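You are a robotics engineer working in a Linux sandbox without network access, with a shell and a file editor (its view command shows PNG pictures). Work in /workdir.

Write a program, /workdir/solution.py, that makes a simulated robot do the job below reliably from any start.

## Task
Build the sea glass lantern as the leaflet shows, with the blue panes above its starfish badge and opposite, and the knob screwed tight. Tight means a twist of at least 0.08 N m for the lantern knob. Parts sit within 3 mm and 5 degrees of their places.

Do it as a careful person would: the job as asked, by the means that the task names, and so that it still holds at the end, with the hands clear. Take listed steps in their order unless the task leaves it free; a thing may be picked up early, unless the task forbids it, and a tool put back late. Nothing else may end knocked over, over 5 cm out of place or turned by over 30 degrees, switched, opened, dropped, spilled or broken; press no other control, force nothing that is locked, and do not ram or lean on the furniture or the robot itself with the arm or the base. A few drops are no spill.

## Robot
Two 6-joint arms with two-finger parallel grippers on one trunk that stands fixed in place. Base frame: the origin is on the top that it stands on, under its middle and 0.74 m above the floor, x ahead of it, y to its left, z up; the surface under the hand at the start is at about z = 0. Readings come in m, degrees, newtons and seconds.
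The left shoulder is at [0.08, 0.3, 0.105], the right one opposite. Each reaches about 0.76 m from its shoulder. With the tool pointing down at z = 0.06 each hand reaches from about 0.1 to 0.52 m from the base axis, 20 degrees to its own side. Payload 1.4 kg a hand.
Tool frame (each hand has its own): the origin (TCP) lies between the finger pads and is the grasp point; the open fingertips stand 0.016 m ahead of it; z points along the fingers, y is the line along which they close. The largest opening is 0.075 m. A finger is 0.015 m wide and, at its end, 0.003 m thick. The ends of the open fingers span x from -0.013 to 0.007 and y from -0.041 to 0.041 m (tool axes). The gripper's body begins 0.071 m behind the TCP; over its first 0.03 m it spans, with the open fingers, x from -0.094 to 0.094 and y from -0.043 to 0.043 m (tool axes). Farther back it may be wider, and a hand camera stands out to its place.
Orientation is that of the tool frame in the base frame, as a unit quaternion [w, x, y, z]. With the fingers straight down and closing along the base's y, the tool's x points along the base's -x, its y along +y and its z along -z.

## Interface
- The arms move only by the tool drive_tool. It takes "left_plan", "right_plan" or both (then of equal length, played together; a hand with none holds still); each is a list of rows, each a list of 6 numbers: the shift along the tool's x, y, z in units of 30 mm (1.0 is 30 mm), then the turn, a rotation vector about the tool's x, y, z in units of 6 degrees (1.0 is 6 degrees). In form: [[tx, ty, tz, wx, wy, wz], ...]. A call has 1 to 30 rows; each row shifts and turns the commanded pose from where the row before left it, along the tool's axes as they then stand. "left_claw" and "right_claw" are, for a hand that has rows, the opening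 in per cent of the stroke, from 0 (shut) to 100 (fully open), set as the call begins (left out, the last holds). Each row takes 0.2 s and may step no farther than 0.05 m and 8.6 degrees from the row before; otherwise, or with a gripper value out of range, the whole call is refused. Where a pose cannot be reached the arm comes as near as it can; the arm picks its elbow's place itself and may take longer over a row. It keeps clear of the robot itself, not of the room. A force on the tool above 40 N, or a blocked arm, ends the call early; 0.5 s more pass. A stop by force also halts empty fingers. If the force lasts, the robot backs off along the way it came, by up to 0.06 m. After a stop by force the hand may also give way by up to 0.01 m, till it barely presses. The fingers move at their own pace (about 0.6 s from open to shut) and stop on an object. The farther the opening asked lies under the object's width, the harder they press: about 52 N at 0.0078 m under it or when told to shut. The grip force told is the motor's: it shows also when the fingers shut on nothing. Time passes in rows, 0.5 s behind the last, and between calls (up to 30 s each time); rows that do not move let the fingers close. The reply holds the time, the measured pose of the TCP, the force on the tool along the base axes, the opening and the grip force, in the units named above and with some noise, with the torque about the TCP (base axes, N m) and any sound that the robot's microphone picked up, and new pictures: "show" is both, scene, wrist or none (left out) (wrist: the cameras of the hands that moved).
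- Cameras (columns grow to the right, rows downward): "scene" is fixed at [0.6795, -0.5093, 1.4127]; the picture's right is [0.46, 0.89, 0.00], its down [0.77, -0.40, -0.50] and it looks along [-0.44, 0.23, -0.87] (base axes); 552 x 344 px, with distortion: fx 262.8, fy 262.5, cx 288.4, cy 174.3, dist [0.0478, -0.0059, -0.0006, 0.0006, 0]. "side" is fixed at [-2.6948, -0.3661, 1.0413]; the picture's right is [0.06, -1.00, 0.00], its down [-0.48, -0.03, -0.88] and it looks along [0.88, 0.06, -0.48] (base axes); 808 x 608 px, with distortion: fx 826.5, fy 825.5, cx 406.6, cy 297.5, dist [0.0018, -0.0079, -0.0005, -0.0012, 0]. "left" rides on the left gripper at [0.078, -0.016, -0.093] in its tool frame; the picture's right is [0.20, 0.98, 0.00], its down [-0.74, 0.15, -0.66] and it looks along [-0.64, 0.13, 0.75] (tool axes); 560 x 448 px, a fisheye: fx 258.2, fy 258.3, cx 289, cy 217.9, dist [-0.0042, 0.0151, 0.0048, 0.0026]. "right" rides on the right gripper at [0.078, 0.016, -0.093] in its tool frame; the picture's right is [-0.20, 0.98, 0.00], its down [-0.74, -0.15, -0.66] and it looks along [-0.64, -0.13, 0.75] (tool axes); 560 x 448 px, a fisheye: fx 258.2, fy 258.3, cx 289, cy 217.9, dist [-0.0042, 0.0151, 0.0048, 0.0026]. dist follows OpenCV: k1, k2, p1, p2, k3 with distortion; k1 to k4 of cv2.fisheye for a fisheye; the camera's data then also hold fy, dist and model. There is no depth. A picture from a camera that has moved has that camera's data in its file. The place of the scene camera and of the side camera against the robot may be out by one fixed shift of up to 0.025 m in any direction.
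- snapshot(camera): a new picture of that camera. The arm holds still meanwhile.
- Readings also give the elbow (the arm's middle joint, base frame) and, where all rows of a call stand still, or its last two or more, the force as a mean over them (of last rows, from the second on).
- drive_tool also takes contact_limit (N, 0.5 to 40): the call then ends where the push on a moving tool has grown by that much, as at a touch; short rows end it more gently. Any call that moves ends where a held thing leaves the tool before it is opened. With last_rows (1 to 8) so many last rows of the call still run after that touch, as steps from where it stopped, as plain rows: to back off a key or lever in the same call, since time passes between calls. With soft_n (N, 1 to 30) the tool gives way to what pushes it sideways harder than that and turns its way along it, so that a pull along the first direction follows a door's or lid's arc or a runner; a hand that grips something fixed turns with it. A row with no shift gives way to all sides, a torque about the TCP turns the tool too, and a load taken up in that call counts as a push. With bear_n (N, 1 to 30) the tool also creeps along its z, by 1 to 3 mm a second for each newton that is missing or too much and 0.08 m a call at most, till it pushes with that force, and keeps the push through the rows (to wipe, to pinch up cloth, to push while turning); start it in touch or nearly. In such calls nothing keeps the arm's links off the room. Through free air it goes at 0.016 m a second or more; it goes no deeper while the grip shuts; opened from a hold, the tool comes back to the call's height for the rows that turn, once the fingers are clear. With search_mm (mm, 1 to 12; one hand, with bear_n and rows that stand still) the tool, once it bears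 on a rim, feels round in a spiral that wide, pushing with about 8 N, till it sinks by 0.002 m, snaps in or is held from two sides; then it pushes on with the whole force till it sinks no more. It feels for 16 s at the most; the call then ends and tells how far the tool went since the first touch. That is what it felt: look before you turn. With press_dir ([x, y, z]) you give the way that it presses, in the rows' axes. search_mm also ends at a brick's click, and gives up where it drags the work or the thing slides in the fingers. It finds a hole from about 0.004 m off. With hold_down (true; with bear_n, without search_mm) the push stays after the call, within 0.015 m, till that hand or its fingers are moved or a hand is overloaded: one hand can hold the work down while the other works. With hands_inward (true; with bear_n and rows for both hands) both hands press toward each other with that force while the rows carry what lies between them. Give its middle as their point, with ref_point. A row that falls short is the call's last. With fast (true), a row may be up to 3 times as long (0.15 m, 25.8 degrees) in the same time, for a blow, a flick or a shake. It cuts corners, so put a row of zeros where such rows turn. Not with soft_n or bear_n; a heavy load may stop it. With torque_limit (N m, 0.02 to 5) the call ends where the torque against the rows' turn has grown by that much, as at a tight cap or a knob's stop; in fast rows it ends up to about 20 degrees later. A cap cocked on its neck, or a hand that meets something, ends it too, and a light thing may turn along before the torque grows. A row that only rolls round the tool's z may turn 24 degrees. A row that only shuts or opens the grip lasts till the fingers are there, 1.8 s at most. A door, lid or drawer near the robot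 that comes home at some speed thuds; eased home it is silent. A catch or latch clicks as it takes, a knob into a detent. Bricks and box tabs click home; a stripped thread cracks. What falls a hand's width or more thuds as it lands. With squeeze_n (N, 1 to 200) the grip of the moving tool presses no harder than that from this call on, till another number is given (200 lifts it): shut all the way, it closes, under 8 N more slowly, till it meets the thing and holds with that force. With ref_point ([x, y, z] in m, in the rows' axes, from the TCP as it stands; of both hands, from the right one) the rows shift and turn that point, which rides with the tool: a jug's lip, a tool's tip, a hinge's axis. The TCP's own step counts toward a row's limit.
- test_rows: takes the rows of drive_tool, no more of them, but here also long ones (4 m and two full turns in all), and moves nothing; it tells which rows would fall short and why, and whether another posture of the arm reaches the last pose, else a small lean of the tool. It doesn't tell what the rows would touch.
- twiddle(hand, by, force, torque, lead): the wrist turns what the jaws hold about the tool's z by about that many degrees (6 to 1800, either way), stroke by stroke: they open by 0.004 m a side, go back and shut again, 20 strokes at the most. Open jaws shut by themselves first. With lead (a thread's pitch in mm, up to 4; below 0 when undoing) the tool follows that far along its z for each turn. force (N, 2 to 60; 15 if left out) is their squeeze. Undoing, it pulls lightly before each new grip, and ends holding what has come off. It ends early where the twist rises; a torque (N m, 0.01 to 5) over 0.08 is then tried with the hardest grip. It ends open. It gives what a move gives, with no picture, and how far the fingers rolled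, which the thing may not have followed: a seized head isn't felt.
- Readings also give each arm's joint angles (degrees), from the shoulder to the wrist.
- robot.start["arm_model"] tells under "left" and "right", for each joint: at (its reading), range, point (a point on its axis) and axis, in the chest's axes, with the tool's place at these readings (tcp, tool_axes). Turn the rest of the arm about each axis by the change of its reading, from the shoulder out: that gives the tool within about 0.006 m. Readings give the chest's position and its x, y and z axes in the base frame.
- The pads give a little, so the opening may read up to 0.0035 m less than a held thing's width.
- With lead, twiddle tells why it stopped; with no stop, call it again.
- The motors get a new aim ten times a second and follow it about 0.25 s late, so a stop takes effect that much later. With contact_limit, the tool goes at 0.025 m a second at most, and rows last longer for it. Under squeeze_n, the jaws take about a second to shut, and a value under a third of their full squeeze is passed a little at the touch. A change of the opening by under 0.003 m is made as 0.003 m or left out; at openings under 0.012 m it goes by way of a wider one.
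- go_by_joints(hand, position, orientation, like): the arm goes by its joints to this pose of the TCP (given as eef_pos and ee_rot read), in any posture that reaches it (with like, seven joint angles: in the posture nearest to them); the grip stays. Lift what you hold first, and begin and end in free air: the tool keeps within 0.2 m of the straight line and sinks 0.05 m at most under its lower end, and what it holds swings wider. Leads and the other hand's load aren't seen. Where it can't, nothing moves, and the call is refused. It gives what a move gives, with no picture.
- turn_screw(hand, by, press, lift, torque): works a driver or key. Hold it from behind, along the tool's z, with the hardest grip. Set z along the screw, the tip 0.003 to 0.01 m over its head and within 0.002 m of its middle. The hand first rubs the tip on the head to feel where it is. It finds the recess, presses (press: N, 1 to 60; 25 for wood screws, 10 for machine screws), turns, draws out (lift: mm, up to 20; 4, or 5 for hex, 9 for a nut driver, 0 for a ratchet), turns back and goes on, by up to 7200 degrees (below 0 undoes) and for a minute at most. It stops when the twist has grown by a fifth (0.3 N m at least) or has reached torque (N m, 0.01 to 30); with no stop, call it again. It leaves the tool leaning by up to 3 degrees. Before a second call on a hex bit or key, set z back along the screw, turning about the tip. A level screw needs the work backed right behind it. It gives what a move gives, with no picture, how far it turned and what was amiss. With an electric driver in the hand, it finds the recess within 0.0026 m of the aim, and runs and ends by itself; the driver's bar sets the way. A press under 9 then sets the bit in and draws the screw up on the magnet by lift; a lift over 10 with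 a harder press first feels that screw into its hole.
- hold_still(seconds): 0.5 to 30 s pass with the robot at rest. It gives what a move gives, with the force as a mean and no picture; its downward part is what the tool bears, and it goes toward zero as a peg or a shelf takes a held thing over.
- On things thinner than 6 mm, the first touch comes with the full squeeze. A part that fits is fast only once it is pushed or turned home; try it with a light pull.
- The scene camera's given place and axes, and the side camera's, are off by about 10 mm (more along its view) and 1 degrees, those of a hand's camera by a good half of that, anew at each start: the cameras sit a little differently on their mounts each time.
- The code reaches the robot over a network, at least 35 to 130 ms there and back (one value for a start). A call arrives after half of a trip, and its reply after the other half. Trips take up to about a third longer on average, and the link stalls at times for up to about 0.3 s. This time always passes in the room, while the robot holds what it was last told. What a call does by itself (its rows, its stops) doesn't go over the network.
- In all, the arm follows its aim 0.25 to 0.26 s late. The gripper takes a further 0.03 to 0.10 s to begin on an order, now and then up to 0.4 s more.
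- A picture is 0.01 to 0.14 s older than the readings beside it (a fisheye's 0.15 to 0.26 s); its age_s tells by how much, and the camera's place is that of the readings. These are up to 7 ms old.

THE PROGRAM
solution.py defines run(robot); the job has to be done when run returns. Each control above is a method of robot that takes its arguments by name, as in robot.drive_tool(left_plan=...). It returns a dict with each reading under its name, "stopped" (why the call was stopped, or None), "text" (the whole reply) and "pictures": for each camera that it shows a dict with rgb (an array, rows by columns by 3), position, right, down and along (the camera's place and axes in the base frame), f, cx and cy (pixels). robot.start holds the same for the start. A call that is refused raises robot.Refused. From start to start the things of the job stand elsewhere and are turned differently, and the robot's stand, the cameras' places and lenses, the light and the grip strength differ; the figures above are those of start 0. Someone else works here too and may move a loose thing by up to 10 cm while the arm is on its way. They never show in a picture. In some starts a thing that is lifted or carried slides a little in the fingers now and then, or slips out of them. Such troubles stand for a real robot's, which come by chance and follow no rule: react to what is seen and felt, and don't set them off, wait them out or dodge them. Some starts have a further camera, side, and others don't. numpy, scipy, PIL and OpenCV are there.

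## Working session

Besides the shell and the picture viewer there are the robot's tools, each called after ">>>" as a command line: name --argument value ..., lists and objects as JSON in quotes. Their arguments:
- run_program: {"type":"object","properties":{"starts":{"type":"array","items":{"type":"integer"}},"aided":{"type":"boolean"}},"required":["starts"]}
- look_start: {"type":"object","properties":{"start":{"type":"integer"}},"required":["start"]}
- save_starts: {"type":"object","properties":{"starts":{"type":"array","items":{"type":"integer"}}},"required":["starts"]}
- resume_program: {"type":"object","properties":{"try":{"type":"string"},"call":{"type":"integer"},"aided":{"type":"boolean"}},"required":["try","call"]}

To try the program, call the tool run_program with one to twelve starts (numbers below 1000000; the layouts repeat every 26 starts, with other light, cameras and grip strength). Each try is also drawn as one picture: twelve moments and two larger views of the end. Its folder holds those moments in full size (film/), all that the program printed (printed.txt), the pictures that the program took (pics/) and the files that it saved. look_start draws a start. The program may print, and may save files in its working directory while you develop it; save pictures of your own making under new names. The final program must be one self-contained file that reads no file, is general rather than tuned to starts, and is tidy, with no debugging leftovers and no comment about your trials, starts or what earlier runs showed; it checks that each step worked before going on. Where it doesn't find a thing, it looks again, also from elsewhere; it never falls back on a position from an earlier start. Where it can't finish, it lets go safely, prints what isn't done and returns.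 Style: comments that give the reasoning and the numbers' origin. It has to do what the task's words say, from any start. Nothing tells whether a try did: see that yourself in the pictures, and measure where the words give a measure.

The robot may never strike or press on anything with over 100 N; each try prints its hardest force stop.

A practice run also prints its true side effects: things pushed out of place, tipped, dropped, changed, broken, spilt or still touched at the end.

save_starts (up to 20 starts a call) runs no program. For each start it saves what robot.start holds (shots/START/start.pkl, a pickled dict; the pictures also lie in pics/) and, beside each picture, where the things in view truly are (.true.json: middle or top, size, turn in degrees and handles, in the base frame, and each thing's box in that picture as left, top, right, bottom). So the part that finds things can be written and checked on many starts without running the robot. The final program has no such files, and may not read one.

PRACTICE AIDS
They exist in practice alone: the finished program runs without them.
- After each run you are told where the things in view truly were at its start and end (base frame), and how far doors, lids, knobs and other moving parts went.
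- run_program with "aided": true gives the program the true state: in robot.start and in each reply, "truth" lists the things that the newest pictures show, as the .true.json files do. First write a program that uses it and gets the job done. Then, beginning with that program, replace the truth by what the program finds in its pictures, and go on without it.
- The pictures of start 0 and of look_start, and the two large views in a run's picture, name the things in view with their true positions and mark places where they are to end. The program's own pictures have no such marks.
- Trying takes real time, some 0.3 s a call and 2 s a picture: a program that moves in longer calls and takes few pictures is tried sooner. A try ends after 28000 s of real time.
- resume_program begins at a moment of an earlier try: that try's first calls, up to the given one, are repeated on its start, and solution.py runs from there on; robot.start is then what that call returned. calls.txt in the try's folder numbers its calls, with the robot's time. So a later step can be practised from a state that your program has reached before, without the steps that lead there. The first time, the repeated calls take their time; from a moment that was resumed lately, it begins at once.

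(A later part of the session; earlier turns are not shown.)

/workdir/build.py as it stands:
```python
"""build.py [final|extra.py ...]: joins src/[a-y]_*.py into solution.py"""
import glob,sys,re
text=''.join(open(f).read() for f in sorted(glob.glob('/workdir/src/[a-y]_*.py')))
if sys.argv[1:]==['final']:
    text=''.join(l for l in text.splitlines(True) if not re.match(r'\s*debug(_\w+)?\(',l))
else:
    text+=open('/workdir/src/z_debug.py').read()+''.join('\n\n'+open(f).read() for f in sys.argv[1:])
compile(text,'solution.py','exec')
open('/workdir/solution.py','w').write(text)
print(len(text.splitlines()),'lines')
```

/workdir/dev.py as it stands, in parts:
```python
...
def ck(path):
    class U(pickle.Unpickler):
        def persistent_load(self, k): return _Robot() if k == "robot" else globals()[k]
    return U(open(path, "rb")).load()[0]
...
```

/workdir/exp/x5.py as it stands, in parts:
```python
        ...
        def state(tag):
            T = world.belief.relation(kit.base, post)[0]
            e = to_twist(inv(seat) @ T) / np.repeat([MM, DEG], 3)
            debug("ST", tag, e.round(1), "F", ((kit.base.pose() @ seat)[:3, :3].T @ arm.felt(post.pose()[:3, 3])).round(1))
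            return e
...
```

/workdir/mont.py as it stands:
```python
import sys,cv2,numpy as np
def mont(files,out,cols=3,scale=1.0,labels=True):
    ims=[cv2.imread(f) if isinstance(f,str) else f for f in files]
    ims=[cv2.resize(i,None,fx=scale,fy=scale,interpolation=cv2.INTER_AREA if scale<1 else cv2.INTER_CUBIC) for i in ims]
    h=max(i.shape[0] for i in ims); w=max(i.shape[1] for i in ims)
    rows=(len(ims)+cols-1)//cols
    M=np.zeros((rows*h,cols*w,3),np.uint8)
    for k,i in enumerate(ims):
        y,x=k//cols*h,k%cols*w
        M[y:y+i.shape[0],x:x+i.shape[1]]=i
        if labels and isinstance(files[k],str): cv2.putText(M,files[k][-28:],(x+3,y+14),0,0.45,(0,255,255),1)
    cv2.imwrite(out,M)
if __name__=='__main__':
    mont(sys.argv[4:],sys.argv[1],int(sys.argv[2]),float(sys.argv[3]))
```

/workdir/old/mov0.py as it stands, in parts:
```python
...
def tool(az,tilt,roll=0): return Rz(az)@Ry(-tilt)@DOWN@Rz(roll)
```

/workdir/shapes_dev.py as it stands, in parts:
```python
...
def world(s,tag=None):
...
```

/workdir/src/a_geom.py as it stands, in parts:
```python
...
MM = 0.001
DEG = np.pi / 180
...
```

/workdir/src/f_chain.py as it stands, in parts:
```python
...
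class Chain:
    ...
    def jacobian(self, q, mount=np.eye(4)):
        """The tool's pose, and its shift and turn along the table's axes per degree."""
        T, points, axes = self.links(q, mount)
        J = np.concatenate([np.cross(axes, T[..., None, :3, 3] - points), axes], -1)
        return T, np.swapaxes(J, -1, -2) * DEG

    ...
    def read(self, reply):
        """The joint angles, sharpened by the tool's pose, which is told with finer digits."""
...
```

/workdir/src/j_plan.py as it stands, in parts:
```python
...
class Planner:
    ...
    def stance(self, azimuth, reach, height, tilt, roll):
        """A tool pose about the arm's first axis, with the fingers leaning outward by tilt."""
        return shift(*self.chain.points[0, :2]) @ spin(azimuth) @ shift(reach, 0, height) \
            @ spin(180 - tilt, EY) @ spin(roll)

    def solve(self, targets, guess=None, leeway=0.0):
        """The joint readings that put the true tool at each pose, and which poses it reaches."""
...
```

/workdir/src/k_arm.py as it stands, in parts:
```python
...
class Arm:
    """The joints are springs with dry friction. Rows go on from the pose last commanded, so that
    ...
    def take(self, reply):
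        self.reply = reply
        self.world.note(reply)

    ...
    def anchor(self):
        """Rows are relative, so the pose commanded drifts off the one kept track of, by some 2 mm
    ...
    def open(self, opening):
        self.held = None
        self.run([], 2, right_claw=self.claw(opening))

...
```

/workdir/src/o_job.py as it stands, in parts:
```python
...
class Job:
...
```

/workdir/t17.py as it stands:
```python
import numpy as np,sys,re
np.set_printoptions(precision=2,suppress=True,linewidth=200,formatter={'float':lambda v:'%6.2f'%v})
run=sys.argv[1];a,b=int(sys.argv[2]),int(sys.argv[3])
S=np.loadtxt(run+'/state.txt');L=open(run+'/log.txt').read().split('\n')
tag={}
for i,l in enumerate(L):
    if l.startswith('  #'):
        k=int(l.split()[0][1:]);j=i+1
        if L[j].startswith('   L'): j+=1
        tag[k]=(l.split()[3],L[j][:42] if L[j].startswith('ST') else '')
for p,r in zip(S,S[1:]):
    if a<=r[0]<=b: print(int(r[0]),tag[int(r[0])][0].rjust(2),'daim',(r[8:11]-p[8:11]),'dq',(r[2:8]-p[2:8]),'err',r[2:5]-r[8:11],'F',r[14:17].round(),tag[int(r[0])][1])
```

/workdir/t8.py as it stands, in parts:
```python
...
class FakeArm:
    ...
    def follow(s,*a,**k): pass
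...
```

```bash
cd /workdir; awk '$1>=123 && $1<=160 {printf "%d t%.1f q %.1f %.1f %.1f %.1f %.1f %.1f   aim %.1f %.1f %.1f %.1f %.1f %.1f\n",$1,$2,$3,$4,$5,$6,$7,$8,$9,$10,$11,$12,$13,$14}' runs/021_start36/state.txt;  python t17.py runs/021_start36 204 225; awk '$1>=212 && $1<=214 {printf "%d t%.1f q %.1f %.1f %.1f %.1f %.1f %.1f   aim %.1f %.1f %.1f %.1f %.1f %.1f\n",$1,$2,$3,$4,$5,$6,$7,$8,$9,$10,$11,$12,$13,$14}' runs/021_start36/state.txt
```

```text
123 t281.0 q 21.2 -17.8 125.1 21.8 71.9 -13.5   aim 21.1 -18.0 125.1 22.3 71.5 -13.9
124 t285.2 q -3.7 42.5 47.9 57.3 115.8 35.7   aim -3.6 43.3 46.6 58.6 116.4 36.7
125 t287.3 q -6.1 51.7 38.7 59.3 113.0 35.2   aim -6.0 52.6 37.0 60.9 112.7 34.8
126 t288.4 q -6.1 51.7 38.7 59.3 113.0 35.2   aim -6.0 52.6 37.0 60.9 112.7 34.8
127 t290.4 q -4.2 47.5 38.1 64.8 113.7 36.9   aim -4.1 47.4 37.5 65.8 114.3 37.7
128 t291.3 q -4.2 47.5 38.1 64.9 113.7 37.0   aim -4.1 47.4 37.5 65.8 114.3 37.7
129 t294.5 q -11.2 23.3 52.3 77.1 76.8 -26.7   aim -11.2 23.4 51.7 77.8 76.5 -27.1
130 t295.4 q -11.2 23.3 52.2 77.2 76.8 -26.7   aim -11.2 23.4 51.7 77.8 76.5 -27.1
131 t298.8 q 22.4 11.8 80.0 61.7 130.2 54.9   aim 22.4 11.7 79.7 61.6 130.8 55.6
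132 t300.7 q 22.4 11.8 80.0 61.7 130.2 54.9   aim 22.4 11.7 79.7 61.6 130.8 55.6
133 t303.1 q -0.1 26.5 67.2 46.9 119.1 31.9   aim -0.2 27.1 66.1 46.9 118.5 31.1
134 t303.9 q -0.2 26.6 66.8 46.9 119.0 31.7   aim -0.2 27.1 66.1 46.9 118.5 31.1
135 t307.2 q -22.1 28.4 63.7 49.8 64.0 -31.8   aim -22.0 28.7 63.4 50.2 63.3 -32.4
136 t308.9 q -22.0 28.4 64.0 49.8 64.0 -31.8   aim -22.0 28.7 63.4 50.2 63.3 -32.4
137 t312.1 q 18.0 13.9 71.5 82.6 81.2 -40.9   aim 18.1 13.6 71.8 82.7 81.6 -41.7
138 t313.1 q 18.0 13.9 71.5 82.6 81.2 -41.0   aim 18.1 13.6 71.8 82.7 81.6 -41.7
139 t316.7 q 23.7 13.6 71.7 81.9 101.3 42.8   aim 23.9 13.4 72.0 81.6 101.9 43.5
140 t319.4 q 23.7 13.6 71.7 81.9 101.4 42.9   aim 23.9 13.4 72.0 81.6 101.9 43.5
141 t322.6 q -3.1 41.0 50.4 55.0 117.5 35.9   aim -3.1 41.3 50.0 54.7 118.1 35.3
142 t324.7 q -5.4 49.9 40.2 58.1 114.3 34.8   aim -5.5 50.3 39.5 58.9 113.9 34.4
143 t326.8 q -6.8 54.2 36.3 56.8 113.3 33.6   aim -6.9 54.3 36.5 57.3 112.9 33.1
144 t328.1 q -6.8 54.2 37.3 57.2 113.3 33.6   aim -6.9 53.5 38.1 57.0 113.3 33.6
145 t330.3 q -6.8 54.2 36.6 57.4 113.3 33.6   aim -6.9 53.5 38.1 57.0 113.3 33.6
146 t331.2 q -6.8 53.6 38.2 56.7 113.3 33.6   aim -6.9 53.5 38.1 57.0 113.3 33.6
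147 t333.3 q -6.1 48.2 42.3 53.2 115.7 32.6   aim -6.0 47.5 43.1 52.1 116.3 32.0
148 t334.2 q -6.1 48.2 42.3 53.2 115.7 32.6   aim -6.0 47.5 43.1 52.1 116.3 32.0
149 t335.6 q -6.2 49.3 39.3 56.1 114.5 33.3   aim -6.2 49.3 39.6 56.3 114.0 33.8
150 t337.6 q -6.3 50.7 39.5 55.6 114.4 33.1   aim -6.2 50.9 39.5 55.3 114.2 32.5
151 t339.7 q -6.2 51.2 39.6 55.4 114.4 33.2   aim -6.2 51.6 39.3 55.7 114.4 33.1
152 t341.1 q -6.4 51.5 39.3 55.5 114.4 33.2   aim -6.3 51.6 39.6 55.5 114.4 33.2
153 t342.4 q -6.3 51.4 39.8 55.5 114.4 33.2   aim -6.3 51.1 40.0 55.5 114.4 33.2
154 t344.0 q -6.2 51.3 39.8 55.7 114.4 33.2   aim -6.3 50.9 39.7 55.6 114.4 33.2
155 t345.6 q -6.3 51.3 40.1 55.0 114.3 33.2   aim -6.4 51.7 39.2 55.7 114.4 33.2
156 t347.4 q -6.4 51.8 39.3 55.0 114.3 33.2   aim -6.4 52.4 39.0 55.1 114.3 33.2
157 t349.2 q -6.1 51.0 39.5 55.9 114.7 33.2   aim -6.2 50.4 39.9 55.9 115.1 32.4
158 t350.8 q -6.3 51.1 40.0 55.9 114.7 33.2   aim -6.3 51.2 39.3 55.9 114.7 33.2
159 t352.6 q -6.2 52.2 36.9 56.5 114.6 33.2   aim -6.2 51.7 38.3 55.9 114.7 33.2
160 t354.0 q -6.4 51.5 38.7 56.0 114.6 32.8   aim -6.3 50.9 39.1 55.3 114.6 32.3
204  0 daim [  0.00   0.00   0.00] dq [  0.13  -0.05   0.07  -0.01   0.08   0.11] err [  0.04   0.11   0.06] F [  2.00   0.00   1.00] 
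205 16 daim [-26.45  26.04 -17.13] dq [-26.45  26.03 -17.46 -31.53  17.27  -7.55] err [  0.05   0.09  -0.27] F [ -5.00   0.00  -2.00] 
206  7 daim [ -2.63   6.69  -6.20] dq [ -2.65   5.99  -5.31   0.03  -2.84  -1.90] err [  0.03  -0.60   0.63] F [ -8.00   1.00  -2.00] 
207  7 daim [ -1.25   3.39  -1.78] dq [ -1.25   3.39  -1.60  -1.95  -0.80  -1.43] err [  0.03  -0.60   0.81] F [ -7.00   1.00  -2.00] 
208  6 daim [  0.00   0.00   0.00] dq [  0.05   0.47  -0.99   0.35   0.01  -0.06] err [  0.08  -0.14  -0.18] F [ -1.00   0.00   2.00] 
209  8 daim [  0.10   2.09  -9.71] dq [  0.05   1.55  -8.55   6.78  -0.10  -0.14] err [  0.04  -0.68   0.99] F [ -9.00   1.00  -3.00] 
210  0 daim [  0.00   0.00   0.00] dq [ -0.00  -0.01   0.01   0.01   0.00   0.00] err [  0.04  -0.69   1.00] F [ -8.00   1.00  -4.00] 
211 17 daim [  6.84 -63.36  82.14] dq [  6.99 -62.77  81.42 -20.80 -51.50 -67.06] err [  0.19  -0.10   0.27] F [  2.00  -1.00   1.00] ST arrive [ 1.  -0.3 37.9] [ 2.8 -3.  -0.6
212  7 daim [  0.10   3.54  -0.96] dq [  0.02   3.60  -1.08   0.32  -0.59  -0.61] err [  0.11  -0.04   0.15] F [ -3.00   0.00  -2.00] ST hover [ 0.5  2.1 25.1] [ 1.4 -1.   0. ]
213  7 daim [ -0.25   0.82   0.37] dq [ -0.25   0.71   0.25  -0.02   0.00  -0.04] err [  0.11  -0.15   0.03] F [ -1.00   0.00   1.00] ST nudge 19 [ 0.2 -0.3 19.7] [ 0.8 -0.4 -0
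214  6 daim [  0.11   1.06  -0.43] dq [  0.06   0.48  -0.03  -0.02  -0.08   0.01] err [  0.06  -0.72   0.44] F [ -3.00  -0.00   5.00] ST nudge 15 [-0.6 -0.1 17.3] [ 0.5 -0.  -0
215  6 daim [ -0.13   1.54  -0.41] dq [ -0.40   1.38  -1.04   0.34  -0.93   0.21] err [ -0.20  -0.88  -0.19] F [ -6.00  -2.00  13.00] ST nudge 11 [-0.3  2.7 16.2] [ 0.6  1.1 -0
216  7 daim [  0.34  -3.38   0.30] dq [  0.52  -2.24   0.37   0.29   1.29  -0.60] err [ -0.03   0.26  -0.12] F [  3.00  -1.00   0.00] ST hover [ 1.9  0.6 24.4] [ 0.8 -1.  -0.2]
217  6 daim [  0.16   1.02   0.11] dq [  0.28   0.55   0.50  -0.11  -0.01   0.06] err [  0.09  -0.21   0.27] F [ -0.00  -0.00   1.00] ST nudge 19 [-1.7 -0.5 18.6] [ 0.1 -0.3  0
218  4 daim [ -0.20   0.15  -0.46] dq [ -0.19   0.31  -0.64   0.05   0.03   0.04] err [  0.11  -0.05   0.08] F [ -2.00   0.00  -1.00] ST nudge 19 [ 1.4  0.9 20.6] [ 0.3 -0.5 -0
219  5 daim [  0.12  -0.34   0.48] dq [  0.14  -0.49   0.61   0.01   0.01  -0.00] err [  0.12  -0.21   0.21] F [  4.00  -1.00   1.00] ST nudge 19 [-1.3 -0.7 19.6] [ 0.2 -0.4 -0
220  4 daim [ -0.14   0.64  -0.50] dq [ -0.22   0.69  -0.38  -0.03  -0.00  -0.04] err [  0.05  -0.16   0.34] F [ -3.00   0.00  -2.00] ST nudge 19 [ 0.8 -0.3 18.2] [ 0.  -0.3 -0
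221  5 daim [  0.20   0.63  -0.11] dq [  0.31   0.56  -0.24   0.18   0.07   0.02] err [  0.16  -0.23   0.21] F [ -4.00  -1.00  -0.00] ST nudge 15 [-0.7  0.4 16.2] [-0.4  0.1  0
222  6 daim [ -0.20   1.20  -0.29] dq [ -0.21   1.39  -0.24  -0.09   0.02  -0.09] err [  0.15  -0.04   0.25] F [ -3.00   0.00  -1.00] ST nudge 11 [ 0.5 -0.3 10.2] [-1.1  0.7 -0
223  6 daim [ -0.05  -1.00   4.07] dq [ -0.01  -0.65   3.33  -3.59  -0.12  -0.10] err [  0.20   0.31  -0.49] F [  3.00  -1.00   3.00] ST down -1 [ 0.4 -0.4  0. ] [-0.2  0.  -0.
224  2 daim [  0.00   0.00   0.00] dq [ -0.02   0.00  -0.00   0.02   0.12   0.03] err [  0.18   0.31  -0.49] F [  0.00  -0.00   0.00] 
225  8 daim [ -6.18  -5.82  -6.52] dq [ -6.14  -6.16  -5.76  15.09  -3.17  -6.45] err [  0.22  -0.02   0.26] F [  0.00   1.00  -2.00] ST left [ 0.  -0.8  0.6] [-0.7  0.2 -0.3] 
212 t451.7 q 0.8 -8.3 118.6 34.9 63.2 -35.3   aim 0.7 -8.3 118.5 35.5 62.8 -36.0
213 t453.9 q 0.5 -7.6 118.9 34.9 63.2 -35.3   aim 0.4 -7.4 118.8 35.0 63.1 -35.4
214 t455.7 q 0.6 -7.1 118.8 34.9 63.1 -35.3   aim 0.5 -6.4 118.4 35.0 63.1 -35.4
```

```bash
cd /workdir; python t17.py runs/021_start36 262 285; python t17.py runs/021_start36 312 331; awk '$1==270 || $1==320 {printf "%d t%.1f q %.1f %.1f %.1f %.1f %.1f %.1f   aim %.1f %.1f %.1f %.1f %.1f %.1f\n",$1,$2,$3,$4,$5,$6,$7,$8,$9,$10,$11,$12,$13,$14}' runs/021_start36/state.txt
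```

```text
262  2 daim [ -0.01   0.17   0.12] dq [ -0.01  -0.06   0.82  -0.00   0.00  -0.03] err [ -0.11  -0.27   0.36] F [  2.00   1.00   0.00] 
263  6 daim [  0.00   0.00   0.00] dq [  0.09   0.06  -0.10  -0.28   0.02  -0.14] err [ -0.02  -0.20   0.26] F [ -0.00  -0.00   0.00] 
264  7 daim [  0.01  -1.75  -3.59] dq [  0.07  -1.21  -3.77   5.41  -0.02  -0.11] err [  0.03   0.33   0.08] F [  0.00   0.00  -3.00] 
265  0 daim [  0.00   0.00   0.00] dq [  0.00  -0.02  -0.03   0.08  -0.00  -0.01] err [  0.04   0.31   0.05] F [  0.00  -0.00  -2.00] 
266 30 daim [-17.47   7.83 -38.21] dq [-17.34   7.21 -38.11  29.84  97.62 152.53] err [  0.16  -0.31   0.15] F [ -3.00  -3.00  -4.00] 
267  3 daim [  0.00   0.00   0.00] dq [  0.02   0.10  -0.10   0.23   0.74   0.87] err [  0.18  -0.21   0.05] F [ -3.00  -4.00  -4.00] ST arrive [ -4.7  -1.  127.2] [ 4.7 -0.5  
268  7 daim [ -0.42   1.93   0.62] dq [ -0.68   2.08   0.49  -0.80  -0.01  -0.91] err [ -0.08  -0.06  -0.08] F [ -2.00  -1.00  -0.00] ST hover [  0.3  -0.4 112.1] [ 2.3 -0.3  0
269  6 daim [  0.12   0.76   0.05] dq [  0.25   1.07  -0.33   0.58  -0.02   0.06] err [  0.05   0.25  -0.46] F [ -1.00  -1.00  -0.00] ST nudge 107 [ -1.4  -0.5 106.5] [ 1.1 -0.
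270  4 daim [ -0.25   0.10  -0.42] dq [ -0.19  -0.09   0.12   0.03  -0.04  -0.02] err [  0.12   0.05   0.09] F [  3.00   4.00   2.00] ST nudge 107 [ -0.3  -1.6 106.4] [ 1.  -0.
271  4 daim [ -0.02   0.21  -0.41] dq [ -0.01   0.01  -0.01  -0.01   0.00  -0.00] err [  0.13  -0.15   0.49] F [ -1.00  -1.00  -2.00] ST nudge 107 [ -0.3  -1.5 106.4] [ 1.  -0.
272  4 daim [ -0.01   0.20  -0.39] dq [ -0.14   0.32  -1.00  -0.04  -0.02  -0.05] err [  0.00  -0.03  -0.12] F [ -4.00  -3.00  -3.00] ST nudge 107 [  1.1   2.1 109.2] [ 1.7 -0.
273 10 daim [  0.21   1.23   1.05] dq [  0.26   1.46   0.80   0.27  -0.05   0.02] err [  0.05   0.19  -0.36] F [ -3.00  -4.00  -3.00] ST nudge 97 [-0.9 -0.7 95.7] [-0.8  0.2  0
274  4 daim [ -0.19  -0.01  -0.44] dq [ -0.21  -0.06  -0.12  -0.02   0.05  -0.02] err [  0.03   0.15  -0.04] F [  0.00   1.00  -0.00] ST nudge 97 [ 0.7 -0.7 96.8] [-0.6  0.2  0
275  4 daim [  0.17   0.04  -0.11] dq [  0.13  -0.01  -0.06   0.20  -0.00   0.04] err [ -0.01   0.09   0.00] F [ -2.00  -2.00  -3.00] ST nudge 97 [-0.3 -1.  97. ] [-0.7  0.2  0
276  4 daim [ -0.02   0.20  -0.26] dq [  0.01   0.04  -0.02   0.01   0.00   0.01] err [  0.02  -0.07   0.24] F [ -2.00  -2.00  -2.00] ST nudge 97 [-0.3 -0.9 96.9] [-0.7  0.2  0
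277  6 daim [ -0.02   0.75  -0.19] dq [  0.04   0.52  -0.17  -0.01   0.02  -0.03] err [  0.09  -0.29   0.26] F [ -2.00  -3.00  -2.00] ST nudge 93 [-0.4 -0.  94.4] [-1.1  0.2  0
278  6 daim [ -0.04   0.81   0.03] dq [ -0.11   1.25  -0.55   0.24  -0.07  -0.05] err [  0.02   0.14  -0.32] F [ -4.00  -4.00  -3.00] ST nudge 89 [ 0.4  1.1 88.6] [-2.   0.4  0
279  8 daim [  0.23  -2.83   8.12] dq [  0.22  -2.42   8.04  -6.66   0.04   0.84] err [  0.01   0.56  -0.40] F [  2.00   3.00   0.00] ST down 70 [ 0.6 -0.7 67.8] [-0.6  0.  -0.
280 14 daim [  0.22   0.10   8.96] dq [  0.12   0.04   8.70  -8.98  -0.02   0.10] err [ -0.08   0.50  -0.66] F [  3.00   3.00   0.00] ST down 29 [ 0.4  0.7 29.2] [-0.3  0.1 -0.
281  2 daim [  0.00   0.00   0.00] dq [  0.04  -0.04   0.25  -0.35   0.07   0.05] err [ -0.04   0.46  -0.41] F [  3.00   4.00   1.00] 
282  8 daim [  3.64   1.58 -14.57] dq [  3.64   0.91 -13.97  17.24  -0.09   5.56] err [ -0.04  -0.21   0.19] F [ -2.00  -4.00  -2.00] ST left [ 0. -0.  0.] [ 0.  0. -0.] sd [1.
283  0 daim [  0.00   0.00   0.00] dq [  0.00   0.00   0.00   0.00   0.00   0.00] err [ -0.04  -0.21   0.19] F [ -3.00  -4.00  -2.00] 
284 16 daim [-17.42 -20.93  14.08] dq [-17.41 -20.13  13.13 -18.67 -46.37 -82.00] err [ -0.03   0.59  -0.76] F [  3.00   2.00   2.00] 
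285  0 daim [  0.00   0.00   0.00] dq [ -0.03  -0.09   0.19  -0.11  -0.01  -0.06] err [ -0.06   0.51  -0.57] F [  3.00   2.00   2.00] 
312  6 daim [  2.18   1.04   3.41] dq [  1.95   1.21   3.28  -5.50   0.63   2.16] err [ -0.25  -0.14  -0.16] F [  1.00  -0.00   2.00] 
313  6 daim [  0.00   0.00   0.00] dq [  0.01   0.01   0.01  -0.10   0.20   0.31] err [ -0.24  -0.12  -0.15] F [ -0.00  -1.00   2.00] 
314  7 daim [ -0.28  -0.68  -4.82] dq [  0.03  -0.32  -4.73   5.42   0.28  -0.07] err [  0.07   0.24  -0.05] F [  0.00   0.00  -2.00] 
315  0 daim [  0.00   0.00   0.00] dq [  0.00  -0.03   0.02  -0.02   0.00   0.00] err [  0.07   0.21  -0.03] F [  0.00   1.00  -2.00] 
316 22 daim [-58.28   7.34 -33.17] dq [-58.58   6.38 -32.09   9.01  11.25  31.54] err [ -0.22  -0.75   1.05] F [ -3.00  -1.00  -4.00] ST arrive [ -0.7  -4.3 120.4] [ 3.6 -2.9  
317  6 daim [  0.08   2.14  -0.86] dq [  0.25   2.37  -1.00   0.57   0.01   0.48] err [ -0.06  -0.51   0.91] F [ -3.00  -1.00  -3.00] ST hover [ -0.5  -0.9 110.4] [ 2.1 -1.6 -0
318  5 daim [  0.02   0.69  -0.16] dq [  0.01   0.69  -0.44   0.04   0.01  -0.05] err [ -0.06  -0.52   0.63] F [ -1.00  -1.00  -1.00] ST nudge 107 [  0.6   0.7 108.5] [ 1.8 -1.
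319  4 daim [  0.02   0.03   0.42] dq [  0.09   0.09   0.43   0.05   0.01   0.03] err [  0.01  -0.45   0.64] F [ -2.00  -1.00  -2.00] ST nudge 107 [ -1.   -0.6 105.5] [ 1.4 -1.
320  4 daim [ -0.13  -0.02  -0.44] dq [ -0.13   0.31  -0.74  -0.04  -0.05  -0.04] err [  0.02  -0.12   0.34] F [ -1.00  -0.00  -1.00] ST nudge 107 [  1.5   1.8 107.8] [ 1.8 -1.
321  5 daim [  0.03  -0.60   0.73] dq [  0.10  -0.33   0.66   0.05   0.04  -0.04] err [  0.08   0.15   0.27] F [  5.00  -0.00   2.00] ST nudge 107 [ -0.6  -0.4 106.1] [ 1.4 -1.
322  8 daim [ -0.03   1.67   0.04] dq [ -0.08   1.15   0.28  -0.06   0.00   0.05] err [  0.03  -0.37   0.51] F [ -4.00  -1.00  -4.00] ST nudge 97 [-0.2 -0.8 97.5] [ 0.3 -0.4 -0
323  4 daim [  0.05   0.23  -0.36] dq [  0.05   0.47  -0.81   0.04  -0.01  -0.02] err [  0.04  -0.13   0.06] F [ -4.00  -1.00  -4.00] ST nudge 97 [ 1.4  2.1 98.9] [ 0.6 -0.6  0
324  5 daim [ -0.01  -0.45   0.76] dq [ -0.01  -0.35   1.00  -0.04   0.04   0.04] err [  0.03  -0.03   0.30] F [  5.00   0.00   2.00] ST nudge 97 [-0.8 -1.4 95.6] [ 0.1 -0.2 -0
325  5 daim [  0.02   0.35  -0.55] dq [  0.07   0.17  -0.67   0.04  -0.03  -0.08] err [  0.08  -0.22   0.18] F [ -4.00  -0.00  -4.00] ST nudge 97 [ 0.3  1.1 98.3] [ 0.4 -0.5  0
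326  6 daim [ -0.05   0.56   0.50] dq [ -0.04   0.20   0.85  -0.01  -0.03   0.04] err [  0.10  -0.58   0.53] F [  0.00  -0.00   1.00] ST nudge 93 [-1.5 -1.7 92.4] [-0.4  0.1  0
327  6 daim [ -0.04   0.96  -0.65] dq [ -0.10   0.83  -0.36  -0.02  -0.01  -0.00] err [  0.04  -0.71   0.82] F [ -3.00  -0.00  -3.00] ST nudge 89 [ 0.1 -0.5 89.2] [-0.7  0.4 -0
328  8 daim [  0.10  -3.12   8.34] dq [  0.17  -2.12   7.20  -5.45   0.15   0.06] err [  0.11   0.28  -0.31] F [  5.00   0.00   2.00] ST down 70 [-1.3 -1.2 68.7] [-0.7  0.2  0.
329 21 daim [  0.01  -1.61  17.93] dq [ -0.12  -2.15  17.17 -15.80  -0.02   0.03] err [ -0.02  -0.26  -1.08] F [ -1.00  -1.00  11.00] ST down -1 [-0.4  0.1  6.9] [ 0.1 -0.3  0.
330  2 daim [  0.00   0.00   0.00] dq [  0.07  -0.10  -0.09   0.08   0.05   0.01] err [  0.05  -0.36  -1.16] F [ -1.00  -0.00  -0.00] 
331  8 daim [ -2.23  -3.87  -6.50] dq [ -2.37  -3.50  -5.10   9.39  -1.10  -2.41] err [ -0.09   0.00   0.23] F [ -1.00   0.00  -2.00] ST left [ 0.2 -0.1  0.2] [-0.1  0.6  0.2] 
270 t568.9 q 38.1 19.9 71.5 77.4 139.7 80.3   aim 38.0 19.9 71.4 77.5 139.8 80.3
320 t677.0 q 10.2 8.6 73.3 68.9 74.7 -29.9   aim 10.2 8.7 73.0 69.0 74.9 -29.9
```

```bash
cd /workdir; cat > t18.py <<'E'
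from dev import *
np.set_printoptions(precision=2,suppress=True,linewidth=200,formatter={'float':lambda v:'%6.2f'%v})
run=sys.argv[1];a,b=int(sys.argv[2]),int(sys.argv[3])
job=ck(glob.glob(run+'/ck_*.pkl')[0]);ch=job.world.chain
S=np.loadtxt(run+'/state.txt');L=open(run+'/log.txt').read().split('\n')
tag={}
for i,l in enumerate(L):
    if l.startswith('  #'):
        k=int(l.split()[0][1:]);j=i+1
        if L[j].startswith('   L'): j+=1
        tag[k]=(l.split()[3],L[j][:14] if L[j].startswith('ST') else '')
for p,r in zip(S,S[1:]):
    if a<=r[0]<=b:
        q,aim=r[2:8],r[8:14];T,J=ch.jacobian(q);tau=J.T@r[14:20]/DEG
        print(int(r[0]),tag[int(r[0])][0].rjust(2),'dq',(r[2:6]-p[2:6]),'err',(q-aim)[:5],'tau',tau[:5],'cart',(J@(q-aim-tau/Arm.STIFFNESS))/np.repeat([MM,DEG],3),tag[int(r[0])][1])
E
python t18.py runs/021_start36 140 200
```

```text
140  0 dq [  0.01  -0.02   0.00  -0.02] err [ -0.19   0.18  -0.30   0.29  -0.47] tau [ -0.35  -0.28  -0.69  -0.48   0.16] cart [ -8.00  -1.75  -1.22  -0.20   2.30   0.79] 
141 13 dq [-26.85  27.35 -21.29 -26.84] err [ -0.03  -0.33   0.37   0.29  -0.59] tau [ -0.52   0.99   1.89   1.67   0.08] cart [ 22.22   2.64  13.14   1.10  -6.90  -0.65] 
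142  7 dq [ -2.29   8.94 -10.19   3.05] err [  0.10  -0.45   0.65  -0.83   0.42] tau [ -0.60   1.24   2.15   2.01   0.16] cart [ 30.83   0.12  17.28  -0.12  -8.98  -0.89] 
143  7 dq [ -1.40   4.34  -3.88  -1.30] err [  0.05  -0.09  -0.23  -0.48   0.36] tau [ -0.23   0.82   1.63   1.68   0.10] cart [ 26.88  -1.69  15.98  -0.34  -7.72  -0.93] 
144  4 dq [ -0.00  -0.05   0.97   0.41] err [  0.08   0.68  -0.83   0.19   0.02] tau [  0.44   0.29  -0.45  -0.81  -0.18] cart [-10.55  -0.65  -6.28  -0.35   3.28   0.19] 
145  6 dq [  0.00   0.03  -0.71   0.25] err [  0.08   0.71  -1.53   0.43  -0.03] tau [ -0.27   0.96   1.37   1.23   0.06] cart [ 20.76  -0.12  11.14  -0.12  -5.44  -0.33] 
146  0 dq [ -0.03  -0.62   1.62  -0.73] err [  0.05   0.09   0.09  -0.30  -0.03] tau [  0.30  -1.39  -1.93  -1.69  -0.03] cart [-23.86   2.02 -14.42   0.25   6.90   0.83] 
147  7 dq [  0.74  -5.39   4.10  -3.52] err [ -0.07   0.71  -0.78   1.05  -0.61] tau [  0.41  -0.49  -1.43  -1.52  -0.22] cart [-22.39   0.67 -16.33   0.51   6.86   0.14] ST arrive [ 4.
148  0 dq [  0.00   0.00   0.00   0.00] err [ -0.07   0.71  -0.78   1.05  -0.61] tau [  0.47  -0.76  -1.66  -1.65  -0.19] cart [-24.34   0.74 -17.88   0.45   7.56   0.42] 
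149  4 dq [ -0.07   1.08  -3.02   2.89] err [  0.07   0.02  -0.29  -0.20   0.48] tau [ -0.31   0.87   1.66   1.64   0.17] cart [ 24.32  -0.97  15.58  -0.42  -6.96  -0.34] ST arrive [ 0.
150  7 dq [ -0.10   1.36   0.24  -0.46] err [ -0.05  -0.22  -0.03   0.29   0.23] tau [ -0.74   1.30   2.20   2.08   0.25] cart [ 29.04  -0.03  18.58   0.24  -8.65  -0.79] ST hover [ 0.4
151  7 dq [  0.03   0.54   0.04  -0.17] err [  0.00  -0.37   0.27  -0.25  -0.03] tau [ -0.18  -0.76  -0.38   0.02   0.11] cart [  0.63   1.39   0.79   0.34  -0.34   0.11] ST nudge 18 [ 
152  4 dq [ -0.11   0.29  -0.29   0.03] err [ -0.03  -0.09  -0.37  -0.04  -0.00] tau [ -0.10  -0.35  -0.02   0.20   0.10] cart [  4.17   0.33   3.70   0.17  -1.25   0.04] ST nudge 18 [ 
153  4 dq [  0.07  -0.05   0.54   0.03] err [ -0.00   0.36  -0.24  -0.04  -0.03] tau [  0.52  -0.78  -1.27  -1.18  -0.16] cart [-16.69  -0.94 -11.20  -0.29   5.08   0.40] ST nudge 18 [-
154  5 dq [  0.04  -0.12  -0.04   0.16] err [  0.07   0.42   0.06   0.09  -0.01] tau [  0.20   0.69   0.04  -0.39  -0.14] cart [ -6.16  -0.34  -5.68  -0.28   2.05   0.09] ST nudge 18 [-
155  5 dq [ -0.04  -0.02   0.38  -0.61] err [  0.09  -0.43   0.98  -0.68  -0.12] tau [ -0.02   0.97   0.86   0.51  -0.06] cart [  7.24   0.18   4.73  -0.17  -2.31  -0.10] ST nudge 14 [-
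156  6 dq [ -0.11   0.47  -0.85  -0.09] err [  0.04  -0.64   0.35  -0.17  -0.03] tau [ -0.21  -0.26   1.08   1.62   0.11] cart [ 22.66  -0.18  14.96  -0.02  -6.77  -0.39] ST nudge 10 [ 
157  6 dq [  0.25  -0.75   0.16   0.92] err [  0.03   0.57  -0.48  -0.02  -0.39] tau [  0.40  -0.40  -1.51  -1.77  -0.21] cart [-23.55   1.00 -15.37   0.21   7.02   0.40] ST hover [-1.4
158  5 dq [ -0.17   0.06   0.54  -0.01] err [ -0.01  -0.14   0.73  -0.08  -0.05] tau [  0.60  -0.81  -1.70  -1.70  -0.18] cart [-26.63  -0.28 -15.64  -0.11   7.50   0.47] ST nudge 18 [-
159  6 dq [  0.12   1.13  -3.13   0.60] err [ -0.04   0.54  -1.41   0.53  -0.04] tau [ -0.66   1.65   2.44   2.23   0.18] cart [ 33.90  -0.36  20.92   0.18  -9.63  -0.72] ST nudge 18 [ 
160  4 dq [ -0.16  -0.68   1.83  -0.47] err [ -0.03   0.66  -0.36   0.68   0.04] tau [  0.58  -0.84  -1.89  -1.98  -0.20] cart [-29.99  -0.31 -20.30   0.08   8.85   0.09] ST hover [ 0.4
161  4 dq [  0.05   0.00   0.37  -0.03] err [  0.02   0.12   0.54  -0.10  -0.06] tau [  0.40  -0.04  -0.70  -0.90  -0.14] cart [-14.24  -0.29 -10.33  -0.10   4.18   0.17] ST nudge 18 [-
162  5 dq [ -0.10   0.17  -1.64  -0.04] err [ -0.01   0.03  -0.44  -0.12  -0.00] tau [ -0.38   1.08   1.69   1.57   0.14] cart [ 24.06  -0.41  15.73   0.01  -7.00  -0.38] ST nudge 18 [ 
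163  5 dq [  0.21  -1.14   2.69  -0.32] err [ -0.06   0.69  -0.64   1.05  -0.52] tau [  0.60  -0.81  -2.05  -2.16  -0.23] cart [-33.41   0.38 -21.04   0.00  10.13   1.20] ST hover [-2. 
164  5 dq [  0.06  -0.03   0.45  -0.15] err [ -0.07  -0.18   0.54  -0.23  -0.10] tau [ -0.34   0.97   1.08   0.78   0.07] cart [ 10.74  -0.10   5.83   0.12  -3.19  -0.18] ST nudge 18 [-
165  5 dq [  0.04   0.25  -0.71  -0.07] err [ -0.02  -0.43   0.60  -0.14  -0.02] tau [ -0.14  -0.90  -0.70  -0.34   0.09] cart [ -5.85   1.41  -3.52   0.33   1.51   0.24] ST nudge 18 [-
166  5 dq [ -0.06   0.27  -0.30  -0.04] err [ -0.03  -0.37   0.27  -0.11  -0.10] tau [ -0.43   0.49   1.12   1.17   0.17] cart [ 16.68   0.83  10.88   0.35  -5.03  -0.23] ST nudge 18 [-
167  5 dq [ -0.08  -0.02   1.11  -0.37] err [ -0.10  -0.06   0.81  -0.44  -0.11] tau [  0.60  -0.82  -1.73  -1.73  -0.21] cart [-26.00  -1.30 -16.56  -0.12   7.35   0.27] ST nudge 18 [-
168  4 dq [  0.02   0.79  -2.26   0.25] err [ -0.09   0.32  -0.94   0.17  -0.01] tau [ -0.37   0.22   0.60   0.65   0.13] cart [ 11.42  -0.05   7.10   0.27  -3.18  -0.22] ST nudge 14 [ 
169  5 dq [  0.12  -0.62   0.20   1.01] err [ -0.00   0.46  -0.59   0.03  -0.41] tau [ -0.35   1.06   0.94   0.53  -0.01] cart [  9.42   0.68   4.57   0.06  -2.32   0.30] ST hover [ 0.4
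170  6 dq [  0.04   0.50  -0.34   0.17] err [ -0.09  -0.01  -0.43   0.09   0.03] tau [ -0.66   0.80   1.42   1.38   0.22] cart [ 20.99   0.42  13.15   0.40  -6.16  -0.47] ST nudge 18 [ 
171  5 dq [  0.13   0.54  -0.15   0.22] err [ -0.06   0.16  -0.35   0.15  -0.03] tau [  0.01  -0.07  -0.25  -0.30  -0.02] cart [ -4.09  -0.44  -1.88  -0.02   1.21   0.11] ST nudge 18 [-
172  5 dq [ -0.01   0.20  -1.15   0.43] err [ -0.04   0.36  -1.08   0.36  -0.06] tau [ -0.76   1.33   2.21   2.12   0.22] cart [ 32.37   0.40  18.95   0.28  -9.10  -0.50] ST nudge 18 [ 
173  4 dq [ -0.07  -0.12   1.60  -0.48] err [ -0.06   0.13   0.24  -0.55  -0.06] tau [  0.36   0.15  -0.26  -0.45  -0.13] cart [ -5.75  -2.01  -4.24  -0.43   1.83   0.28] ST nudge 18 [-
174  5 dq [  0.00   0.48  -1.70   0.31] err [ -0.06   0.22  -0.35   0.24  -0.01] tau [ -0.61   0.85   1.53   1.52   0.20] cart [ 22.14   0.39  11.18   0.31  -6.14  -0.34] ST nudge 14 [ 
175  5 dq [ -0.34  -2.31   3.62  -1.66] err [ -0.07   0.49  -0.21   0.62   0.09] tau [  1.01  -0.96  -2.05  -2.06  -0.30] cart [-32.17  -2.47 -20.11  -0.40   9.38   0.19] ST hover [-2.2
176  5 dq [ -0.13  -0.01   0.29  -0.12] err [  0.03  -0.11   0.65  -0.19  -0.02] tau [  0.56   0.03  -0.65  -0.86  -0.19] cart [-13.98  -1.14  -8.08  -0.39   3.92   0.22] ST nudge 18 [-
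177  4 dq [ -0.13   0.16  -1.29  -0.03] err [  0.00  -0.22  -0.15  -0.10   0.05] tau [  0.00  -0.12   0.41   0.62   0.02] cart [  9.29  -0.94   7.46  -0.22  -2.81  -0.14] ST nudge 18 [ 
178  4 dq [  0.30   0.61  -1.40   1.30] err [ -0.08  -0.18  -0.04  -0.29  -0.50] tau [ -0.57   1.38   2.26   2.13   0.11] cart [ 31.52  -0.47  19.53   0.05  -9.03  -0.03] ST hover [ 2.2
179  7 dq [  0.11   1.13  -0.67   0.01] err [ -0.16  -0.06  -0.36  -0.06  -0.02] tau [ -0.68   1.10   1.97   1.95   0.23] cart [ 29.22  -0.88  17.99   0.23  -8.49  -0.54] ST nudge 18 [ 
180  4 dq [  0.09  -0.17   0.69  -0.08] err [ -0.15   0.11  -0.15  -0.15   0.00] tau [  0.32  -1.57  -2.02  -1.69  -0.08] cart [-23.66  -0.76 -14.28   0.07   6.83   0.38] ST nudge 18 [ 
181  4 dq [  0.01  -0.32  -0.12  -0.22] err [ -0.13  -0.22   0.18  -0.29  -0.04] tau [ -0.17   0.39   0.37   0.22   0.01] cart [  3.57  -1.15   3.86  -0.07  -1.24  -0.05] ST nudge 18 [ 
182  5 dq [ -0.18  -1.55   2.50  -0.54] err [ -0.06   0.78  -1.02   1.32   0.47] tau [  0.73  -0.68  -1.86  -1.99  -0.25] cart [-31.39  -2.61 -17.82  -0.55   9.16  -0.03] ST hover [-2.2
183  5 dq [  0.03  -0.29   0.80  -0.41] err [ -0.06  -0.33   0.48  -0.48  -0.02] tau [ -0.07  -0.57  -0.54  -0.35   0.01] cart [ -4.69  -0.02  -2.40   0.02   1.21   0.20] ST nudge 18 [-
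184  5 dq [ -0.02   0.52  -0.98   0.03] err [ -0.08  -0.38   0.22  -0.05  -0.03] tau [ -0.61   0.96   1.80   1.75   0.20] cart [ 24.97   0.04  16.11   0.32  -7.51  -0.58] ST nudge 18 [-
185  5 dq [  0.03   0.06   0.46  -0.02] err [ -0.07  -0.39   0.26  -0.09  -0.04] tau [ -0.58   0.92   1.66   1.57   0.19] cart [ 22.38   0.16  14.45   0.22  -6.66  -0.31] ST nudge 18 [-
186  4 dq [  0.00   0.11  -0.55  -0.05] err [ -0.06  -0.28   0.08  -0.12  -0.00] tau [ -0.40   0.84   1.63   1.60   0.16] cart [ 23.43  -0.31  14.87   0.26  -7.02  -0.64] ST nudge 18 [ 
187  6 dq [  0.03   0.67  -0.18   0.25] err [ -0.02   0.03  -0.55   0.18  -0.01] tau [ -0.28  -0.01   0.29   0.39   0.10] cart [  6.71   0.65   5.17   0.18  -1.93  -0.00] ST nudge 14 [-
188  5 dq [ -0.09   0.05   0.78  -0.36] err [ -0.07  -0.34   0.50  -0.43  -0.20] tau [ -0.00   0.06   0.05   0.01  -0.00] cart [  0.36  -0.22   1.06   0.09  -0.31   0.11] ST nudge 10 [-
189  6 dq [ -0.01  -0.81   3.67  -3.30] err [ -0.08   0.66  -1.36   1.66  -0.22] tau [  0.41  -0.97  -1.22  -0.90  -0.10] cart [-15.52  -0.40  -8.92   0.24   4.69   0.11] ST down -1 [-0
190  2 dq [ -0.03  -0.05   0.91  -1.10] err [ -0.11   0.61  -0.45   0.56  -0.22] tau [  0.39  -0.27  -0.99  -1.05  -0.17] cart [-16.34  -1.20 -11.70  -0.02   4.97   0.19] 
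191  8 dq [  2.48  -7.02   1.39   6.71] err [ -0.27   0.58  -0.84  -0.01  -0.68] tau [ -0.27   0.86   0.36  -0.10  -0.01] cart [  1.28  -0.54   0.13   0.34   0.07   0.47] ST left [-1.3 
192  0 dq [  0.12  -0.07   0.39   0.09] err [ -0.14   0.51  -0.45   0.07  -0.64] tau [  0.99  -0.76  -1.88  -1.86  -0.36] cart [-26.44  -3.46 -15.51  -0.63   7.99   0.78] 
193 13 dq [ -7.31 -19.74   4.12  20.11] err [  0.17   0.17   0.09  -0.45   0.61] tau [ -0.07  -0.36  -1.15  -1.18  -0.01] cart [-15.34   3.37  -8.20   0.86   4.47  -1.15] 
194  0 dq [ -0.07   0.04  -0.09   0.12] err [  0.11   0.22  -0.01  -0.33   0.58] tau [  0.28   0.81   1.04   0.68  -0.05] cart [ 11.23  -3.81   3.64  -1.07  -2.63  -0.50] 
195 14 dq [ 33.34 -12.91  29.64 -16.65] err [ -0.06   0.29  -0.27   0.47  -0.50] tau [  0.72  -0.30  -1.38  -1.05  -0.16] cart [-14.12  -7.57  -7.80  -2.38   4.77   0.70] 
196  0 dq [  0.14  -0.12   0.28  -0.08] err [  0.08   0.17   0.01   0.40  -0.44] tau [  0.65  -0.66  -1.79  -1.24  -0.07] cart [-17.53  -7.39 -10.38  -2.69   5.74   1.09] 
197  9 dq [-22.90  15.72 -13.76 -14.57] err [  0.03  -0.48   0.80   0.21   0.53] tau [ -0.58   0.85   1.87   1.48   0.18] cart [ 16.61   1.96  12.46   0.82  -5.93  -0.92] 
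198  0 dq [ -0.05   0.14  -0.47  -0.02] err [ -0.02  -0.34   0.33   0.19   0.50] tau [ -0.15   0.91   1.95   1.51   0.06] cart [ 18.07  -0.19  15.07   0.49  -6.34  -1.15] 
199 13 dq [-21.60   2.49  -4.21   3.68] err [  0.00  -0.52   0.73  -1.04   0.45] tau [  0.55   0.65   1.64   1.34  -0.14] cart [ 16.87 -10.46  13.34  -2.98  -5.33  -0.49] 
200  0 dq [  0.00   0.00  -0.02  -0.01] err [  0.01  -0.52   0.72  -1.05   0.45] tau [  0.86   0.74   1.81   1.51  -0.23] cart [ 18.77 -12.61  14.75  -3.50  -5.89  -0.63] 
```

```bash
cd /workdir; cat > exp/x10.py <<'E'
def run(robot):
    import pickle
    job = Job(robot)
    arm, chain = job.arm, job.world.chain
    rise = arm.planner.stance(arm.tool.q[0], 0.26, 0.185, 15, 0)
    arm.follow(arm.planner.solve(rise[None])[0], rest=0, right_claw=30)
    rng = np.random.default_rng(1)
    out = []
    for p, q0 in enumerate(np.array([(0, 36, 39.5, 55, 114, 33), (0, 10, 71.5, 77, 140, 80), (0, -25, 105, 35, 63, -35)], float)):
        arm.follow([q0], rest=2)
        arm.aim = q0.copy(); arm.anchor()
        for mode in ("rows", "joints", "joints+wait"):
            for k in range(24):
                goal = q0 + np.r_[rng.normal(size=3) * 0.3, 0, 0, 0]
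                before, aim = arm.tool.q.copy(), arm.aim.copy()
                if mode == "rows":
                    arm.run([goal], 3)
                else:
                    arm.aim = goal; arm.anchor()
                first = arm.tool.q.copy()
                if mode == "joints+wait":
                    arm.take(robot.hold_still(seconds=0.6))
                out.append((p, mode, aim, before, goal, first, arm.tool.q.copy(), arm.reply["time"]))
            arm.aim = q0.copy(); arm.anchor()
    pickle.dump(out, open("steps.pkl", "wb"))
E
python build.py exp/x10.py
```

```text
2455 lines
```

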